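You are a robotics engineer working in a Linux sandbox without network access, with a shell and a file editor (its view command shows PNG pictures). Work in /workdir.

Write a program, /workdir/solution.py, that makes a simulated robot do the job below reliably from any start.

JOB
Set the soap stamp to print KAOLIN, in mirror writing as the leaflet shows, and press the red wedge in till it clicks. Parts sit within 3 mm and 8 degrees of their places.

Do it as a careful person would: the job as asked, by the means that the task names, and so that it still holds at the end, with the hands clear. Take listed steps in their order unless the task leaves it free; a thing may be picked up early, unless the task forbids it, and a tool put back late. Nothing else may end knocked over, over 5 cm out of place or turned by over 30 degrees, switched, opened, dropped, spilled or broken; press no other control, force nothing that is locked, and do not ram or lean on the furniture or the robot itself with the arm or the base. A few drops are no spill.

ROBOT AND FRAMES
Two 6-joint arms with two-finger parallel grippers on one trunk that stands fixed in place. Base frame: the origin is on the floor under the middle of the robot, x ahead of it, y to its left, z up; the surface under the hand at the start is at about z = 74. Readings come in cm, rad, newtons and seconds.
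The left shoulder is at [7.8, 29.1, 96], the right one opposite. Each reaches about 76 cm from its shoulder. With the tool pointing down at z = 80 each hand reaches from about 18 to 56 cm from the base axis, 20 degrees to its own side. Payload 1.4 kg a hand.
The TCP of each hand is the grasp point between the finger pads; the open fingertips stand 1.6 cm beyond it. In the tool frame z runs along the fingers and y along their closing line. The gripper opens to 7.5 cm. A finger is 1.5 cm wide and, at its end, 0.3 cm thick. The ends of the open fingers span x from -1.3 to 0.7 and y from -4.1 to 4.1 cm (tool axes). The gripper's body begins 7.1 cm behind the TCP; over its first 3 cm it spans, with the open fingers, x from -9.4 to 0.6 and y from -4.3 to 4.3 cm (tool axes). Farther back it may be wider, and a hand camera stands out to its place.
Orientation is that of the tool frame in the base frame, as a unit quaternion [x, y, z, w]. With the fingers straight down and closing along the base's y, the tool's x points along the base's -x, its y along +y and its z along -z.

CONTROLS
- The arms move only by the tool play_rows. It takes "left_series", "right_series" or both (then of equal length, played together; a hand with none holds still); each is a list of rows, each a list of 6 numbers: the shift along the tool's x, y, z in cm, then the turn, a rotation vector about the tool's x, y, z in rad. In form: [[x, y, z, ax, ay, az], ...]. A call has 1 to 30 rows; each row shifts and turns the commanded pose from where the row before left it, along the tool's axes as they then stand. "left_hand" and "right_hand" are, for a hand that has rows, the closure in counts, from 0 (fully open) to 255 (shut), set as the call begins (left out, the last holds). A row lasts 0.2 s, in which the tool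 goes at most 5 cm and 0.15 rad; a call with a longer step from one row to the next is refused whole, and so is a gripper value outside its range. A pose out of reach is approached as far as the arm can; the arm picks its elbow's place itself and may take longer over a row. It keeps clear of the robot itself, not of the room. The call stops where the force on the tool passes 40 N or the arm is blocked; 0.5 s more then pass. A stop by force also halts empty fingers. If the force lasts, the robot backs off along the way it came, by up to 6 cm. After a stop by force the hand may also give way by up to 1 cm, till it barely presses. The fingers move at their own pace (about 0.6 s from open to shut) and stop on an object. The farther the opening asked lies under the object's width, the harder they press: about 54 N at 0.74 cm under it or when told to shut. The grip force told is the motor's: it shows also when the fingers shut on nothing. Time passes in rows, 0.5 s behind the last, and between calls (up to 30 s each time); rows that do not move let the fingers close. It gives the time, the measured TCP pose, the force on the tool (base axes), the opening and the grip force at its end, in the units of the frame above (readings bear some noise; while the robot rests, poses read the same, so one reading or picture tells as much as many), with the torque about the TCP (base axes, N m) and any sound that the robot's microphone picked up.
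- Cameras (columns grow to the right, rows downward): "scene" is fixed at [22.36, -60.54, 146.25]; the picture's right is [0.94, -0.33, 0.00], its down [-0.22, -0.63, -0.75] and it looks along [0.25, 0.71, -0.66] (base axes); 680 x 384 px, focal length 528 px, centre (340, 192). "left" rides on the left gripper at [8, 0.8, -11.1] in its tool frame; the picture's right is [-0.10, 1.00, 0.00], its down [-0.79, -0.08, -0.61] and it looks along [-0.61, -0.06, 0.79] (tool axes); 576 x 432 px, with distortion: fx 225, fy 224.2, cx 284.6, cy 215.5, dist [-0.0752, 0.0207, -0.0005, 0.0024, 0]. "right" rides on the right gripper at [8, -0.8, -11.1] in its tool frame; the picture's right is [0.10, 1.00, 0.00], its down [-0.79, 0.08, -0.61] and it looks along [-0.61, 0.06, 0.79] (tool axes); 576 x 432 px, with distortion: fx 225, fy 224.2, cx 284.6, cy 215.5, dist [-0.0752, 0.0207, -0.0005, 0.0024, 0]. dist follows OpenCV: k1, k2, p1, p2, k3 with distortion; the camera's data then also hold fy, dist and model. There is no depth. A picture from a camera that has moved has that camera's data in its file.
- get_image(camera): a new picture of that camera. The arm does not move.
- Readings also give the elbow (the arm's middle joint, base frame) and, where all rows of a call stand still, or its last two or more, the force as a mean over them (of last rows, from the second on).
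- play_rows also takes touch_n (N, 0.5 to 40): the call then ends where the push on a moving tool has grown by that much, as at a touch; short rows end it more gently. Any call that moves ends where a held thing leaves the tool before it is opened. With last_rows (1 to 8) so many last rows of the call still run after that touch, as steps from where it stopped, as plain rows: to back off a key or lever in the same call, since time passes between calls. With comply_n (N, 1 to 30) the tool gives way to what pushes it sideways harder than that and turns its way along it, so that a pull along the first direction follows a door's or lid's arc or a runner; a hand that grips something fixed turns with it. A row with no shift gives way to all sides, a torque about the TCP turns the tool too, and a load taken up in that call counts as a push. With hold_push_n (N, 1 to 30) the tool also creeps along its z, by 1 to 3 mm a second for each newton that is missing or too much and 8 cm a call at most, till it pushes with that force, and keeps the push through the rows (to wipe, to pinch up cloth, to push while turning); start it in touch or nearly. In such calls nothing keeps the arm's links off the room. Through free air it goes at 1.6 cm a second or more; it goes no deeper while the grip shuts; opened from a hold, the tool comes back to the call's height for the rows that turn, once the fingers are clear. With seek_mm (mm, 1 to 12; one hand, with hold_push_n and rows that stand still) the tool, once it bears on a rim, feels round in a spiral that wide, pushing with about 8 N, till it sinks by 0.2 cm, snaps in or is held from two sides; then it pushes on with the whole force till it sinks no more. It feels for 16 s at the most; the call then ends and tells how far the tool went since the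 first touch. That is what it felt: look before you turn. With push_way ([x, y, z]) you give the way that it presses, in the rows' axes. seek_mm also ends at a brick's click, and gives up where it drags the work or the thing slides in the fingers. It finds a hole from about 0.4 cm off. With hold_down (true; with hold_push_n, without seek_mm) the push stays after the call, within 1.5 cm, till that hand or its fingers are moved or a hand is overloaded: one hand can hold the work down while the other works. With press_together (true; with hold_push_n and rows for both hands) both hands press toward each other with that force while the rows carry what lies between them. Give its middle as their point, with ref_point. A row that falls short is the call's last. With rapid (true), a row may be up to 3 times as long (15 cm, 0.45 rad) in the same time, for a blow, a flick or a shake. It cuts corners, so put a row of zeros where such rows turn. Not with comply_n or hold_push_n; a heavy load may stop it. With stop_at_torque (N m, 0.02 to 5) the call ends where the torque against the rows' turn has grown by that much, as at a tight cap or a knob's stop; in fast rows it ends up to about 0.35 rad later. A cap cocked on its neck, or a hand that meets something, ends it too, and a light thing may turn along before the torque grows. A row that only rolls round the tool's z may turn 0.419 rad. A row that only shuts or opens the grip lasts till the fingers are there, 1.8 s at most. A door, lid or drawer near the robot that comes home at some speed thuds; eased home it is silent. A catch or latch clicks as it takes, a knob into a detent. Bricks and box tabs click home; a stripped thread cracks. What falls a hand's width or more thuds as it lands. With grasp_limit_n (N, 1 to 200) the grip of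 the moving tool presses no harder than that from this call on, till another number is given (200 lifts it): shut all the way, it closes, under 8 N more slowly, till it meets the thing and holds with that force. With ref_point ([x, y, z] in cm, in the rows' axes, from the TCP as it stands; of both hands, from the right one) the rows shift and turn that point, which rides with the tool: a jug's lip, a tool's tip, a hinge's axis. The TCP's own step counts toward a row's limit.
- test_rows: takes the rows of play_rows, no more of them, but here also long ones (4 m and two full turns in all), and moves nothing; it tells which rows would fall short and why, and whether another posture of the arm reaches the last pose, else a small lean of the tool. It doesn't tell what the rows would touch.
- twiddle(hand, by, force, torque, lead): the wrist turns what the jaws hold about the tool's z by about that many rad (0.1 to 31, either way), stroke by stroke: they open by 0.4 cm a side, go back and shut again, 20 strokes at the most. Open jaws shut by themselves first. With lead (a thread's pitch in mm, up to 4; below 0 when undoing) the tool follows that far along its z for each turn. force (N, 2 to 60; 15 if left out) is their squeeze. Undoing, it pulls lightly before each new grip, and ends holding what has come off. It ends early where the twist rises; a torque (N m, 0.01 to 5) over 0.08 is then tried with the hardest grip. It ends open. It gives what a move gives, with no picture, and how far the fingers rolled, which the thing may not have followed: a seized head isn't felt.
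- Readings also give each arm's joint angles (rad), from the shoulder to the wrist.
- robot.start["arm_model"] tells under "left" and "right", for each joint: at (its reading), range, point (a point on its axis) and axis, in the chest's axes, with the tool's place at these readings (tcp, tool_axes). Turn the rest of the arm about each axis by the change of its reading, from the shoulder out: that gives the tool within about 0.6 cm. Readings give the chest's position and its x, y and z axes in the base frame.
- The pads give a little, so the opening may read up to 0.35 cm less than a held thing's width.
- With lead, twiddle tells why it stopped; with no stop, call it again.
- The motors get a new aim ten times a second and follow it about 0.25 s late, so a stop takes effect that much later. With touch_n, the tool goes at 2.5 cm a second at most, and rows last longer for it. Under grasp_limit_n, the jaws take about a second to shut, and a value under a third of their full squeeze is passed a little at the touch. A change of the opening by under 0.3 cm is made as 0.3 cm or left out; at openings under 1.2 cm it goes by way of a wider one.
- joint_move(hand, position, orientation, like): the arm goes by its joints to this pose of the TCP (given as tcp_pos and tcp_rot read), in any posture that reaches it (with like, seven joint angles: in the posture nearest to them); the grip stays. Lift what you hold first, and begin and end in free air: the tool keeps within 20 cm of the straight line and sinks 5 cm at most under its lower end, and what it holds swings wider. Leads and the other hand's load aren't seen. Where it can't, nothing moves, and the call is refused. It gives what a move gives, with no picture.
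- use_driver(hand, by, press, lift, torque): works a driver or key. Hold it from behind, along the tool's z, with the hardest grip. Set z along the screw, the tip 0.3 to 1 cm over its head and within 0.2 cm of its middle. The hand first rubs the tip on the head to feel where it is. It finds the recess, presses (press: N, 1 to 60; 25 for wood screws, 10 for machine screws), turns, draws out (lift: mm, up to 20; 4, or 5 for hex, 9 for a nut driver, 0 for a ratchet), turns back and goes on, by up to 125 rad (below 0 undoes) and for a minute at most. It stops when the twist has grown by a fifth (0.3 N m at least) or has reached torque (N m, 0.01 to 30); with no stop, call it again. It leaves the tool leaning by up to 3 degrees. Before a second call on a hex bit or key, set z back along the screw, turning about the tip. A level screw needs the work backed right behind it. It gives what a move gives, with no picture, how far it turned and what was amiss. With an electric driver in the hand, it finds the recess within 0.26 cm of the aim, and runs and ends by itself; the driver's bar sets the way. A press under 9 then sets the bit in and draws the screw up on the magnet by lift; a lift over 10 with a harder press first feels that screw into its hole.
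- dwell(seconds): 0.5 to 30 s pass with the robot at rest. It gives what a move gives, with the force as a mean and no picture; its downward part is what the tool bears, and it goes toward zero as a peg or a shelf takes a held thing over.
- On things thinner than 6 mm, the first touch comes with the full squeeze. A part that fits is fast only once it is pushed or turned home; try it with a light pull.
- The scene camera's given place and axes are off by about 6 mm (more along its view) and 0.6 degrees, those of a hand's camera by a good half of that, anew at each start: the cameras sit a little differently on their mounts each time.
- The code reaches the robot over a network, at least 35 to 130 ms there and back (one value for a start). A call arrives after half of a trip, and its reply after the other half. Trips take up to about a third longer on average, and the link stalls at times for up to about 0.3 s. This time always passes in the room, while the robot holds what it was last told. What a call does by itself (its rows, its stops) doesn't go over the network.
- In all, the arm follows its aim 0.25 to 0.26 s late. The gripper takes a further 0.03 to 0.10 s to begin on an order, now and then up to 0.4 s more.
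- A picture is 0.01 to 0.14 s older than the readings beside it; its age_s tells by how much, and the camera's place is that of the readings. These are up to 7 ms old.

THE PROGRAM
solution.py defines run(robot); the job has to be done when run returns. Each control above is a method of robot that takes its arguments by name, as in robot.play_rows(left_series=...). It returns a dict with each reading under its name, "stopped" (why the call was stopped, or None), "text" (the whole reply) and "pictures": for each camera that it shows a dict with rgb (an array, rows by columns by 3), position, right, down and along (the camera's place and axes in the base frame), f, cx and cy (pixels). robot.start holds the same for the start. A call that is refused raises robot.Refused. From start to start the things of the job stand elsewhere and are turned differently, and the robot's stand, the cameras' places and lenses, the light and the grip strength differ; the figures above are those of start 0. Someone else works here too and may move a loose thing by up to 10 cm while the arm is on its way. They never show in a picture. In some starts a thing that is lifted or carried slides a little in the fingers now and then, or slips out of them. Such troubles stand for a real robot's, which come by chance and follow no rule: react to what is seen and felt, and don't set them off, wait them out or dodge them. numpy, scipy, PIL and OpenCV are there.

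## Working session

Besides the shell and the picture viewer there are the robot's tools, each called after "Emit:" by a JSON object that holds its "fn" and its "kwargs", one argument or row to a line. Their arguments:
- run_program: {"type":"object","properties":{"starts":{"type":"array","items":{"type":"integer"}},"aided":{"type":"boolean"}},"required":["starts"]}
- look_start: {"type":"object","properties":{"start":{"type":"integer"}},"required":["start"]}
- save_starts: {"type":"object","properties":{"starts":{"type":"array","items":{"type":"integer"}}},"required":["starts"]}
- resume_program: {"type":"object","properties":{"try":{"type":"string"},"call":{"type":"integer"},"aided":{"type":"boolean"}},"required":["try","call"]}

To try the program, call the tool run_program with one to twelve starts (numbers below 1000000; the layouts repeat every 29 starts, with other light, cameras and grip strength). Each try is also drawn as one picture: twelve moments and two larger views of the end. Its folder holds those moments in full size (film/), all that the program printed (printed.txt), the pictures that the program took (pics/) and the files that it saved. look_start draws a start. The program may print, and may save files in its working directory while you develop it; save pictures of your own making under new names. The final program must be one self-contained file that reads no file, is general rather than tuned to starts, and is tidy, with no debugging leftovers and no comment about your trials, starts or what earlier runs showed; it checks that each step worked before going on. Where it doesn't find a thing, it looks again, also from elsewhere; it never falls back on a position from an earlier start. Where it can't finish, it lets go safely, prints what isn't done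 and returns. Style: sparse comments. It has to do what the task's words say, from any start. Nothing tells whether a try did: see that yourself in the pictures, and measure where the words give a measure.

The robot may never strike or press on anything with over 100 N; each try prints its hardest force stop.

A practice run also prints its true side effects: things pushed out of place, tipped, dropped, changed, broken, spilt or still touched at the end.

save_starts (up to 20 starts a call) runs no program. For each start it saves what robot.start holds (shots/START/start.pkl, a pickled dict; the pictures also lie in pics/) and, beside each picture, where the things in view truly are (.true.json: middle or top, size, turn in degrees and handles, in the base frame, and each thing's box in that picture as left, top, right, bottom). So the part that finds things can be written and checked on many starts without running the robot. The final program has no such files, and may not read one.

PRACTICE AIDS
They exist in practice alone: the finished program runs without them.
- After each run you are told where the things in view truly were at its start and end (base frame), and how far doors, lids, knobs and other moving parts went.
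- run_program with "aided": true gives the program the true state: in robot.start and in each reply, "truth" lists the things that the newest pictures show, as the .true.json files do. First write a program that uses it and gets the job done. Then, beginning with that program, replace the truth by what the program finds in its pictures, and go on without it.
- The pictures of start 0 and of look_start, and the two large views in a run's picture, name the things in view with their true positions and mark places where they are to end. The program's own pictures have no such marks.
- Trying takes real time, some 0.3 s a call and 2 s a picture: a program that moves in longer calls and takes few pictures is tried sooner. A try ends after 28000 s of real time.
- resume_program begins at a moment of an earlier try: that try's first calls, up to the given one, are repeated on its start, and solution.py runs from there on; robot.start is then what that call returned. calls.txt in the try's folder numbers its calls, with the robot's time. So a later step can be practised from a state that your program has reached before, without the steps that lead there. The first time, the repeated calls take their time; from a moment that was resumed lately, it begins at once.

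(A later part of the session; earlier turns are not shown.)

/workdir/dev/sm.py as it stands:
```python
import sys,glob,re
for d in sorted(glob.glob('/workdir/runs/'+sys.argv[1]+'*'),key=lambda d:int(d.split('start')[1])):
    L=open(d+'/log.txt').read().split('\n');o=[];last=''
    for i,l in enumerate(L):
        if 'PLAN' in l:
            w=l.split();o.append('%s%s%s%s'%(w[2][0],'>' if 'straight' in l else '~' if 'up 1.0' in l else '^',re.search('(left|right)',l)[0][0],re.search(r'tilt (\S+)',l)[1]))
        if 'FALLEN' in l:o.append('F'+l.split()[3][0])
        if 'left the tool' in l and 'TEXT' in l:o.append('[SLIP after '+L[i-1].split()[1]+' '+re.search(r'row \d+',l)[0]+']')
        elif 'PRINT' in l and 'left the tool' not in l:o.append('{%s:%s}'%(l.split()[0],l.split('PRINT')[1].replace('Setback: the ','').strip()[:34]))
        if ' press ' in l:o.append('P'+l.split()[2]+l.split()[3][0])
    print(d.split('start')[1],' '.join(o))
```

Emit:
{"fn": "run_program", "kwargs": {
  "starts": [1,2,4,5,7,8,9,10],
  "aided": true
}}

```text
start 1: the program ran to its end; ended at 82 s after 31 calls; force stops 0; side effects: none; picture: runs/022_start1/film.png
truly, at the start (base frame, cm): stamp holder middle [32.2, 3.4, 75.8], turned 71.0 degrees; letter n block middle [61.9, -6.2, 75.2], turned 10.0 degrees; letter i block middle [57.3, 0.2, 75.2], turned -6.0 degrees; letter l block middle [48.5, -2.9, 75.2], turned 158.0 degrees; letter o block middle [51.3, -9.2, 75.2], turned 54.0 degrees; letter a block middle [53.5, 3.2, 75.2], turned 22.0 degrees; letter k block middle [45.0, 1.5, 75.2], turned 8.0 degrees; lock wedge middle [41.2, 24.7, 75.0], turned -41.0 degrees; letter t block middle [43.3, 10.0, 75.2], turned -90.0 degrees; battery pack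 middle [47.3, 28.0, 76.2], turned -90.0 degrees; letter e block middle [49.8, -13.0, 75.2], turned -90.0 degrees; mould tube middle [53.3, -31.0, 80.0], turned -90.0 degrees; kaolin dose jar middle [56.3, 26.5, 76.7], turned -90.0 degrees; clamp knob middle [47.3, 35.5, 75.0], turned -90.0 degrees; stand post middle [47.3, 42.5, 82.8], turned -90.0 degrees; silicone end plug middle [47.8, -40.0, 75.0], turned -90.0 degrees
truly, at the end (base frame, cm): stamp holder middle [32.2, 3.4, 75.8], turned 71.0 degrees; letter n block middle [63.7, 0.8, 75.2], turned 6.0 degrees; letter i block middle [57.3, 0.2, 75.2], turned -6.0 degrees; letter l block middle [48.5, -2.9, 75.2], turned 158.0 degrees; letter o block middle [51.3, -9.2, 75.2], turned 54.0 degrees; letter a block middle [53.5, 3.2, 75.2], turned 22.0 degrees; letter k block middle [45.0, 1.5, 75.2], turned 8.0 degrees; lock wedge middle [41.2, 24.7, 75.0], turned -41.0 degrees; stand post middle [47.3, 42.5, 82.8], turned -90.0 degrees; clamp knob middle [47.3, 35.5, 75.0], turned -90.0 degrees; silicone end plug middle [47.8, -40.0, 75.0], turned -90.0 degrees; battery pack middle [47.3, 28.0, 76.2], turned -90.0 degrees; mould tube middle [53.3, -31.0, 80.0], turned -90.0 degrees; holder arm middle [55.3, 38.3, 74.7], turned -180.0 degrees; flower screen middle [56.8, -40.0, 75.1], turned -90.0 degrees; column mould base middle [54.8, -55.0, 82.5], turned -90.0 degrees
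Setback: the N isn't where it was
Setback: the N can't be gripped
Setback: the N can't be gripped
Setback: the N can't be gripped
Setback: the N can't be gripped
Setback: the N can't be gripped
Setback: the N can't be gripped
Setback: the N can't be gripped
Setback: the N can't be gripped
Setback: the N can't be gripped
not set N
calls 31 pics 12 time 82.2 cpu 19

start 2: the program ran to its end; ended at 720 s after 326 calls; force stops 0; side effects: none; picture: runs/022_start2/film.png
truly, at the start (base frame, cm): stamp holder middle [36.2, -4.4, 75.8], turned 89.0 degrees; letter n block middle [43.7, 2.6, 75.2], turned -163.0 degrees; letter i block middle [49.0, 10.4, 75.2], turned -178.0 degrees; letter l block middle [52.5, 6.7, 75.2], turned 159.0 degrees; letter o block middle [51.7, -15.3, 75.2], turned -46.0 degrees; letter a block middle [56.5, 10.1, 75.2], turned 170.0 degrees; letter k block middle [53.8, 2.4, 75.2], turned -110.0 degrees; lock wedge middle [61.5, 5.3, 75.0], turned 66.0 degrees; letter t block middle [43.3, 15.0, 75.2], turned -90.0 degrees; letter e block middle [49.8, -8.0, 75.2], turned -90.0 degrees; mould tube middle [53.3, -26.0, 80.0], turned -90.0 degrees; battery pack middle [47.3, 33.0, 76.2], turned -90.0 degrees; silicone end plug middle [47.8, -35.0, 75.0], turned -90.0 degrees; kaolin dose jar middle [56.3, 31.5, 76.7], turned -90.0 degrees; clamp knob middle [47.3, 40.5, 75.0], turned -90.0 degrees; flower screen middle [56.8, -35.0, 75.1], turned -90.0 degrees
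truly, at the end (base frame, cm): stamp holder middle [36.2, -4.4, 75.8], turned 89.0 degrees; letter n block middle [36.1, -8.5, 77.9], turned 89.0 degrees; letter i block middle [36.2, -7.3, 77.9], turned 89.0 degrees; letter l block middle [36.1, -6.0, 77.9], turned 90.0 degrees; letter o block middle [42.7, 3.5, 75.2], turned 120.0 degrees; letter a block middle [56.5, 10.1, 75.2], turned 170.0 degrees; letter k block middle [53.8, 2.4, 75.2], turned -110.0 degrees; lock wedge middle [61.5, 5.3, 75.0], turned 66.0 degrees; stand post middle [47.3, 47.5, 82.8], turned -90.0 degrees; silicone end plug middle [47.8, -35.0, 75.0], turned -90.0 degrees; clamp knob middle [47.3, 40.5, 75.0], turned -90.0 degrees; battery pack middle [47.3, 33.0, 76.2], turned -90.0 degrees; mould tube middle [53.3, -26.0, 80.0], turned -90.0 degrees; column mould base middle [54.8, -50.0, 82.5], turned -90.0 degrees; holder arm middle [55.3, 43.3, 74.7], turned 180.0 degrees; flower screen middle [56.8, -35.0, 75.1], turned -90.0 degrees
Setback: the O doesn't sit right in the fingers
Setback: the O doesn't sit right in the fingers
Setback: the O doesn't sit right in the fingers
Setback: the O doesn't sit right in the fingers
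Setback: the O doesn't sit right in the fingers
Setback: the O doesn't sit right in the fingers
Setback: the O doesn't sit right in the fingers
Setback: the O doesn't sit right in the fingers
Setback: the O doesn't sit right in the fingers
Setback: the O doesn't sit right in the fingers
not set O
calls 326 pics 81 time 719.8 cpu 37

start 4: the program ran to its end; ended at 818 s after 335 calls; force stops 0; side effects: none; picture: runs/022_start4/film.png
truly, at the start (base frame, cm): stamp holder middle [51.2, 7.1, 75.8], turned -12.0 degrees; letter n block middle [40.6, 3.9, 75.2], turned -123.0 degrees; letter i block middle [48.6, -8.9, 75.2], turned -39.0 degrees; letter l block middle [63.4, 0.7, 75.2], turned 5.0 degrees; letter o block middle [43.0, -0.8, 75.2], turned 142.0 degrees; letter a block middle [37.5, 16.6, 75.2], turned -42.0 degrees; letter k block middle [35.1, -7.1, 75.2], turned -160.0 degrees; lock wedge middle [55.0, 15.2, 75.0], turned 115.0 degrees; letter e block middle [54.8, -8.0, 75.2], turned -90.0 degrees; letter t block middle [48.3, 15.0, 75.2], turned -90.0 degrees; mould tube middle [58.3, -26.0, 80.0], turned -90.0 degrees; battery pack middle [52.3, 33.0, 76.2], turned -90.0 degrees; silicone end plug middle [52.8, -35.0, 75.0], turned -90.0 degrees; clamp knob middle [52.3, 40.5, 75.0], turned -90.0 degrees; kaolin dose jar middle [61.3, 31.5, 76.7], turned -90.0 degrees; stand post middle [52.3, 47.5, 82.8], turned -90.0 degrees
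truly, at the end (base frame, cm): stamp holder middle [51.2, 7.1, 75.8], turned -12.0 degrees; letter n block middle [47.2, 8.0, 77.9], turned 168.0 degrees; letter i block middle [37.2, 0.0, 75.2], turned 167.0 degrees; letter l block middle [63.4, 0.7, 75.2], turned 5.0 degrees; letter o block middle [43.0, -0.8, 75.2], turned 142.0 degrees; letter a block middle [37.5, 16.6, 75.2], turned -42.0 degrees; letter k block middle [35.1, -7.1, 75.2], turned -160.0 degrees; lock wedge middle [55.0, 15.2, 75.0], turned 115.0 degrees; stand post middle [52.3, 47.5, 82.8], turned -90.0 degrees; clamp knob middle [52.3, 40.5, 75.0], turned -90.0 degrees; battery pack middle [52.3, 33.0, 76.2], turned -90.0 degrees; silicone end plug middle [52.8, -35.0, 75.0], turned -90.0 degrees; mould tube middle [58.3, -26.0, 80.0], turned -90.0 degrees; holder arm middle [60.3, 43.3, 74.7], turned 180.0 degrees; column mould base middle [59.8, -50.0, 82.5], turned -90.0 degrees; letter t block middle [48.3, 15.0, 75.2], turned -90.0 degrees
Setback: the I doesn't sit right in the fingers
Setback: the I doesn't sit right in the fingers
Setback: the I doesn't sit right in the fingers
Setback: the I doesn't sit right in the fingers
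Setback: the I doesn't sit right in the fingers
Setback: the I doesn't sit right in the fingers
Setback: the I doesn't sit right in the fingers
Setback: the I doesn't sit right in the fingers
Setback: the I doesn't sit right in the fingers
Setback: the I doesn't sit right in the fingers
not set I
calls 335 pics 79 time 818.0 cpu 59

start 5: the program ran to its end; ended at 595 s after 260 calls; force stops 0; side effects: none; picture: runs/022_start5/film.png
truly, at the start (base frame, cm): stamp holder middle [55.5, 20.8, 75.8], turned 66.0 degrees; letter n block middle [50.8, 32.1, 75.2], turned -40.0 degrees; letter i block middle [43.5, -7.6, 75.2], turned 57.0 degrees; letter l block middle [34.3, 16.6, 75.2], turned 13.0 degrees; letter o block middle [52.4, 5.6, 75.2], turned -39.0 degrees; letter a block middle [49.0, -7.6, 75.2], turned -171.0 degrees; letter k block middle [58.8, -8.7, 75.2], turned -15.0 degrees; lock wedge middle [54.0, -1.7, 75.0], turned -166.0 degrees; mould tube middle [53.3, -21.0, 80.0], turned -90.0 degrees; letter e block middle [49.8, -3.0, 75.2], turned -90.0 degrees; letter t block middle [43.3, 20.0, 75.2], turned -90.0 degrees; silicone end plug middle [47.8, -30.0, 75.0], turned -90.0 degrees; battery pack middle [47.3, 38.0, 76.2], turned -90.0 degrees; flower screen middle [56.8, -30.0, 75.1], turned -90.0 degrees; kaolin dose jar middle [56.3, 36.5, 76.7], turned -90.0 degrees; clamp knob middle [47.3, 45.5, 75.0], turned -90.0 degrees
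truly, at the end (base frame, cm): stamp holder middle [55.5, 20.8, 75.8], turned 66.0 degrees; letter n block middle [53.8, 17.1, 77.9], turned -114.0 degrees; letter i block middle [54.3, 18.2, 77.9], turned -114.0 degrees; letter l block middle [54.8, 19.3, 77.9], turned 65.0 degrees; letter o block middle [55.4, 20.6, 77.9], turned -114.0 degrees; letter a block middle [46.2, 8.4, 75.2], turned -20.0 degrees; letter k block middle [58.8, -8.7, 75.2], turned -15.0 degrees; lock wedge middle [54.0, -1.7, 75.0], turned -166.0 degrees; stand post middle [47.3, 52.5, 82.8], turned -90.0 degrees; battery pack middle [47.3, 38.0, 76.2], turned -90.0 degrees; clamp knob middle [47.3, 45.5, 75.0], turned -90.0 degrees; silicone end plug middle [47.8, -30.0, 75.0], turned -90.0 degrees; letter t block middle [43.3, 20.0, 75.2], turned -90.0 degrees; kaolin dose jar middle [56.3, 36.5, 76.7], turned -90.0 degrees; column mould base middle [54.8, -45.0, 82.5], turned -90.0 degrees; holder arm middle [55.3, 48.3, 74.7], turned 180.0 degrees
Setback: the O doesn't sit right in the fingers
Setback: the O doesn't sit right in the fingers
Setback: the O doesn't sit right in the fingers
Setback: the right arm stopped: stopped in row 9 (right hand): the held thing left the tool; the commanded pose is now the measured one
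Setback: the A can't be gripped
Setback: the A can't be gripped
Setback: the A can't be gripped
Setback: the A can't be gripped
Setback: the A can't be gripped
Setback: the A can't be gripped
Setback: the A can't be gripped
Setback: the A can't be gripped
Setback: the A can't be gripped
not set A
calls 260 pics 68 time 595.1 cpu 39

start 7: the program ran to its end; ended at 451 s after 214 calls; force stops 0; side effects: none; picture: runs/022_start7/film.png
truly, at the start (base frame, cm): stamp holder middle [48.4, 8.3, 75.8], turned -179.0 degrees; letter n block middle [40.9, -0.7, 75.2], turned 120.0 degrees; letter i block middle [33.3, -4.9, 75.2], turned -93.0 degrees; letter l block middle [53.8, -5.5, 75.2], turned -79.0 degrees; letter o block middle [61.5, 18.0, 75.2], turned 105.0 degrees; letter a block middle [49.1, 21.3, 75.2], turned -122.0 degrees; letter k block middle [36.8, 0.7, 75.2], turned -165.0 degrees; lock wedge middle [42.3, 25.1, 75.0], turned -16.0 degrees; letter t block middle [43.3, 20.0, 75.2], turned -90.0 degrees; letter e block middle [49.8, -3.0, 75.2], turned -90.0 degrees; mould tube middle [53.3, -21.0, 80.0], turned -90.0 degrees; battery pack middle [47.3, 38.0, 76.2], turned -90.0 degrees; silicone end plug middle [47.8, -30.0, 75.0], turned -90.0 degrees; kaolin dose jar middle [56.3, 36.5, 76.7], turned -90.0 degrees; clamp knob middle [47.3, 45.5, 75.0], turned -90.0 degrees; stand post middle [47.3, 52.5, 82.8], turned -90.0 degrees
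truly, at the end (base frame, cm): stamp holder middle [48.5, 8.3, 75.8], turned -179.0 degrees; letter n block middle [52.5, 8.4, 77.9], turned -179.0 degrees; letter i block middle [51.3, 8.4, 77.9], turned 1.0 degrees; letter l block middle [50.1, 8.3, 77.9], turned -179.0 degrees; letter o block middle [48.7, 8.3, 77.9], turned -179.0 degrees; letter a block middle [47.3, 8.3, 77.9], turned -179.0 degrees; letter k block middle [45.9, 8.2, 77.9], turned -178.0 degrees; lock wedge middle [44.4, 8.2, 77.8], turned 1.0 degrees; stand post middle [47.3, 52.5, 82.8], turned -90.0 degrees; battery pack middle [47.3, 38.0, 76.2], turned -90.0 degrees; clamp knob middle [47.3, 45.5, 75.0], turned -90.0 degrees; silicone end plug middle [47.8, -30.0, 75.0], turned -90.0 degrees; letter t block middle [43.3, 20.0, 75.2], turned -90.0 degrees; kaolin dose jar middle [56.3, 36.5, 76.7], turned -90.0 degrees; column mould base middle [54.8, -45.0, 82.5], turned -90.0 degrees; holder arm middle [55.3, 48.3, 74.7], turned 180.0 degrees
calls 214 pics 57 time 450.7 cpu 30

start 8: the program ran to its end; ended at 1852 s after 973 calls; force stops 0; side effects: none; picture: runs/022_start8/film.png
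truly, at the start (base frame, cm): stamp holder middle [46.1, 5.7, 75.8], turned -128.0 degrees; letter n block middle [57.4, 16.1, 75.2], turned 39.0 degrees; letter i block middle [57.5, -3.7, 75.2], turned 98.0 degrees; letter l block middle [34.1, -11.8, 75.2], turned -5.0 degrees; letter o block middle [45.2, -15.3, 75.2], turned -52.0 degrees; letter a block middle [60.2, 23.0, 75.2], turned -107.0 degrees; letter k block middle [34.7, -0.4, 75.2], turned -106.0 degrees; lock wedge middle [60.4, 5.8, 75.0], turned 13.0 degrees; stand post middle [52.3, 47.5, 82.8], turned -90.0 degrees; letter e block middle [54.8, -8.0, 75.2], turned -90.0 degrees; mould tube middle [58.3, -26.0, 80.0], turned -90.0 degrees; clamp knob middle [52.3, 40.5, 75.0], turned -90.0 degrees; silicone end plug middle [52.8, -35.0, 75.0], turned -90.0 degrees; battery pack middle [52.3, 33.0, 76.2], turned -90.0 degrees; letter t block middle [48.3, 15.0, 75.2], turned -90.0 degrees; holder arm middle [60.3, 43.3, 74.7], turned -180.0 degrees
truly, at the end (base frame, cm): stamp holder middle [46.9, 5.2, 75.8], turned -124.0 degrees; letter n block middle [49.2, 8.6, 77.9], turned 56.0 degrees; letter i block middle [48.6, 7.6, 77.9], turned -124.0 degrees; letter l block middle [47.9, 6.6, 77.9], turned -124.0 degrees; letter o block middle [47.0, 5.5, 77.9], turned 56.0 degrees; letter a block middle [46.3, 4.3, 77.9], turned -124.0 degrees; letter k block middle [45.4, 3.1, 77.9], turned -124.0 degrees; lock wedge middle [44.6, 1.9, 77.9], turned -124.0 degrees; stand post middle [52.3, 47.5, 82.8], turned -90.0 degrees; clamp knob middle [52.3, 40.5, 75.0], turned -90.0 degrees; battery pack middle [52.3, 33.0, 76.2], turned -90.0 degrees; silicone end plug middle [52.8, -35.0,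 75.0], turned -90.0 degrees; mould tube middle [58.3, -26.0, 80.0], turned -90.0 degrees; holder arm middle [60.3, 43.3, 74.7], turned -180.0 degrees; column mould base middle [59.8, -50.0, 82.5], turned -90.0 degrees; kaolin dose jar middle [61.3, 31.5, 76.7], turned -90.0 degrees
Setback: the N has moved
Setback: the L doesn't sit right in the fingers
Setback: the K doesn't sit right in the fingers
Setback: the K doesn't sit right in the fingers
Setback: the K doesn't sit right in the fingers
Setback: the wedge doesn't sit right in the fingers
Setback: the wedge doesn't sit right in the fingers
Setback: the wedge isn't where it was
calls 973 pics 204 time 1851.6 cpu 46

start 9: the program ran to its end; ended at 122 s after 53 calls; force stops 0; side effects: none; picture: runs/022_start9/film.png
truly, at the start (base frame, cm): stamp holder middle [43.5, 5.7, 75.8], turned -97.0 degrees; letter n block middle [49.3, 15.3, 75.2], turned 141.0 degrees; letter i block middle [62.9, 8.8, 75.2], turned -124.0 degrees; letter l block middle [52.6, 3.1, 75.2], turned -25.0 degrees; letter o block middle [54.4, 23.8, 75.2], turned 134.0 degrees; letter a block middle [49.1, 19.1, 75.2], turned -177.0 degrees; letter k block middle [46.3, -5.5, 75.2], turned 9.0 degrees; lock wedge middle [33.8, 3.1, 75.0], turned -47.0 degrees; letter t block middle [43.3, 20.0, 75.2], turned -90.0 degrees; letter e block middle [49.8, -3.0, 75.2], turned -90.0 degrees; mould tube middle [53.3, -21.0, 80.0], turned -90.0 degrees; battery pack middle [47.3, 38.0, 76.2], turned -90.0 degrees; silicone end plug middle [47.8, -30.0, 75.0], turned -90.0 degrees; kaolin dose jar middle [56.3, 36.5, 76.7], turned -90.0 degrees; clamp knob middle [47.3, 45.5, 75.0], turned -90.0 degrees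; stand post middle [47.3, 52.5, 82.8], turned -90.0 degrees
truly, at the end (base frame, cm): stamp holder middle [43.5, 5.7, 75.8], turned -97.0 degrees; letter n block middle [44.0, 9.7, 77.9], turned 83.0 degrees; letter i block middle [62.9, 8.8, 75.2], turned -124.0 degrees; letter l block middle [52.6, 3.1, 75.2], turned -25.0 degrees; letter o block middle [54.4, 23.8, 75.2], turned 134.0 degrees; letter a block middle [49.1, 19.1, 75.2], turned -177.0 degrees; letter k block middle [46.3, -5.5, 75.2], turned 9.0 degrees; lock wedge middle [33.8, 3.1, 75.0], turned -47.0 degrees; stand post middle [47.3, 52.5, 82.8], turned -90.0 degrees; battery pack middle [47.3, 38.0, 76.2], turned -90.0 degrees; silicone end plug middle [47.8, -30.0, 75.0], turned -90.0 degrees; letter t block middle [43.3, 20.0, 75.2], turned -90.0 degrees; kaolin dose jar middle [56.3, 36.5, 76.7], turned -90.0 degrees; column mould base middle [54.8, -45.0, 82.5], turned -90.0 degrees; holder arm middle [55.3, 48.3, 74.7], turned 180.0 degrees; mould tube middle [53.3, -21.0, 80.0], turned -90.0 degrees
Setback: the N isn't where it was
Setback: the I can't be gripped
Setback: the I can't be gripped
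Setback: the I can't be gripped
Setback: the I can't be gripped
Setback: the I can't be gripped
Setback: the I can't be gripped
Setback: the I can't be gripped
Setback: the I can't be gripped
Setback: the I can't be gripped
Setback: the I can't be gripped
not set I
calls 53 pics 19 time 122.0 cpu 22

start 10: the program ran to its end; ended at 241 s after 109 calls; force stops 0; side effects: none; picture: runs/022_start10/film.png
truly, at the start (base frame, cm): stamp holder middle [34.3, -1.9, 75.8], turned 25.0 degrees; letter n block middle [39.6, 19.5, 75.2], turned 49.0 degrees; letter i block middle [53.5, 8.9, 75.2], turned 115.0 degrees; letter l block middle [47.3, 29.6, 75.2], turned 64.0 degrees; letter o block middle [55.4, 31.1, 75.2], turned -153.0 degrees; letter a block middle [38.5, 40.4, 75.2], turned -117.0 degrees; letter k block middle [39.4, 9.3, 75.2], turned -136.0 degrees; lock wedge middle [50.9, 22.5, 75.0], turned 147.0 degrees; stand post middle [47.3, 62.5, 82.8], turned -90.0 degrees; battery pack middle [47.3, 48.0, 76.2], turned -90.0 degrees; clamp knob middle [47.3, 55.5, 75.0], turned -90.0 degrees; mould tube middle [53.3, -11.0, 80.0], turned -90.0 degrees; silicone end plug middle [47.8, -20.0, 75.0], turned -90.0 degrees; letter t block middle [43.3, 30.0, 75.2], turned -90.0 degrees; letter e block middle [49.8, 7.0, 75.2], turned -90.0 degrees; kaolin dose jar middle [56.3, 46.5, 76.7], turned -90.0 degrees
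truly, at the end (base frame, cm): stamp holder middle [34.2, -1.9, 75.8], turned 25.0 degrees; letter n block middle [30.5, -3.6, 77.9], turned -155.0 degrees; letter i block middle [31.7, -3.2, 77.9], turned 25.0 degrees; letter l block middle [32.7, -2.7, 77.9], turned 25.0 degrees; letter o block middle [55.4, 31.1, 75.2], turned -153.0 degrees; letter a block middle [38.5, 40.4, 75.2], turned -117.0 degrees; letter k block middle [39.4, 9.3, 75.2], turned -136.0 degrees; lock wedge middle [50.9, 22.5, 75.0], turned 147.0 degrees; battery pack middle [47.3, 48.0, 76.2], turned -90.0 degrees; letter t block middle [43.3, 30.0, 75.2], turned -90.0 degrees; stand post middle [47.3, 62.5, 82.8], turned -90.0 degrees; clamp knob middle [47.3, 55.5, 75.0], turned -90.0 degrees; column mould base middle [54.8, -35.0, 82.5], turned -90.0 degrees; kaolin dose jar middle [56.3, 46.5, 76.7], turned -90.0 degrees; silicone end plug middle [47.8, -20.0, 75.0], turned -90.0 degrees; holder arm middle [55.3, 58.3, 74.7], turned -180.0 degrees
Setback: the O can't be gripped
Setback: the O can't be gripped
Setback: the O can't be gripped
Setback: the O can't be gripped
Setback: the O can't be gripped
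Setback: the O can't be gripped
Setback: the O can't be gripped
Setback: the O can't be gripped
Setback: the O can't be gripped
Setback: the O can't be gripped
not set O
calls 109 pics 38 time 240.6 cpu 20
```

```bash
cd /workdir; python3 dev/sm.py 022
```

```text
1 N~r38 {66:N isn't where it was} {75:N can't be gripped} {75:N can't be gripped} {75:N can't be gripped} {75:N can't be gripped} {75:N can't be gripped} {75:N can't be gripped} {75:N can't be gripped} {75:N can't be gripped} {75:N can't be gripped} {75:not set N} {82:calls 31 pics 12 time 82.2 cpu 19}
2 N>l20 I>l10 L>l20 O~r20 O>r20 {259:O doesn't sit right in the fingers} O>r20 {304:O doesn't sit right in the fingers} O>r20 {357:O doesn't sit right in the fingers} O>r20 {400:O doesn't sit right in the fingers} O>r20 {446:O doesn't sit right in the fingers} O>r20 {494:O doesn't sit right in the fingers} O>r10 {544:O doesn't sit right in the fingers} O>r20 {602:O doesn't sit right in the fingers} O>r20 {645:O doesn't sit right in the fingers} O>r10 {690:O doesn't sit right in the fingers} {690:not set O} {720:calls 326 pics 81 time 719.8 cpu 3}
4 N>l10 I~r20 I~r20 I~r20 I>r38 {251:I doesn't sit right in the fingers} I>r38 {303:I doesn't sit right in the fingers} I>r38 {356:I doesn't sit right in the fingers} I>r44 {415:I doesn't sit right in the fingers} I>r38 {475:I doesn't sit right in the fingers} I>r38 {526:I doesn't sit right in the fingers} I>r44 {579:I doesn't sit right in the fingers} I~r20 I>r38 {680:I doesn't sit right in the fingers} I>r44 {735:I doesn't sit right in the fingers} I>r44 {792:I doesn't sit right in the fingers} {792:not set I} {818:calls 335 pics 79 time 818.0 cpu 5}
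5 N~l30 N>l10 I>l-12 L>l20 O>l20 {301:O doesn't sit right in the fingers} O>l20 {360:O doesn't sit right in the fingers} O>l20 {409:O doesn't sit right in the fingers} O>l10 A~r20 A~r10 [SLIP after squeeze row 9] A~r30 {583:A can't be gripped} {583:A can't be gripped} {583:A can't be gripped} {583:A can't be gripped} {583:A can't be gripped} {583:A can't be gripped} {583:A can't be gripped} {583:A can't be gripped} {583:A can't be gripped} {583:not set A} {595:calls 260 pics 68 time 595.1 cpu 3}
7 N>l20 I>l20 L~l38 L>l20 O~l38 O>l10 A>l10 K>l10 w>l10 P12F P20F P26F P30T {451:calls 214 pics 57 time 450.7 cpu 3}
8 N>l20 {59:N has moved} N>l10 I~l44 I>l20 L>l20 {240:L doesn't sit right in the fingers} L>l-0 O~r10 O>r20 A~l38 A>l10 K>l10 {536:K doesn't sit right in the fingers} K>l10 {587:K doesn't sit right in the fingers} K>l20 {663:K doesn't sit right in the fingers} K>l-0 w~l44 w>l10 {814:wedge doesn't sit right in the fin} w>l10 {861:wedge doesn't sit right in the fin} w>l20 {900:wedge isn't where it was} w>l-0 P12F P20F P26F P30F P12F P20F P26F P30F P12F P20F P26F P30F P12F P20F P26F P30F P12F P20F P26F P30F P12F P20F P26F P30F P12F P20F P26F P30F P12F P20F P26F P30F P12F P20F P26F P30F P12F P20F P26F P30F P12F P20F P26F P30F P12F P20F P26F P30F P12F P20F P26F P30F P12F P20F P26F P30F P12F P20F P26F P30F P12F P20F P26F P30F P12F P20F P26F P30F P12F P20F P26F P30F P12F P20F P26F P30F P12F P20F P26F P30F P12F P20F P26F P30F P12F P20F P26F P30F P12F P20F P26F P30F P12F P20F P26F P30F {1852:calls 973 pics 204 time 1851.6 cpu}
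9 N>l10 {63:N isn't where it was} N>l10 {116:I can't be gripped} {116:I can't be gripped} {116:I can't be gripped} {116:I can't be gripped} {116:I can't be gripped} {116:I can't be gripped} {116:I can't be gripped} {116:I can't be gripped} {116:I can't be gripped} {116:I can't be gripped} {116:not set I} {122:calls 53 pics 19 time 122.0 cpu 22}
10 N>l10 I>l20 L>l10 {234:O can't be gripped} {234:O can't be gripped} {234:O can't be gripped} {234:O can't be gripped} {234:O can't be gripped} {234:O can't be gripped} {234:O can't be gripped} {234:O can't be gripped} {234:O can't be gripped} {234:O can't be gripped} {234:not set O} {241:calls 109 pics 38 time 240.6 cpu 2}
```

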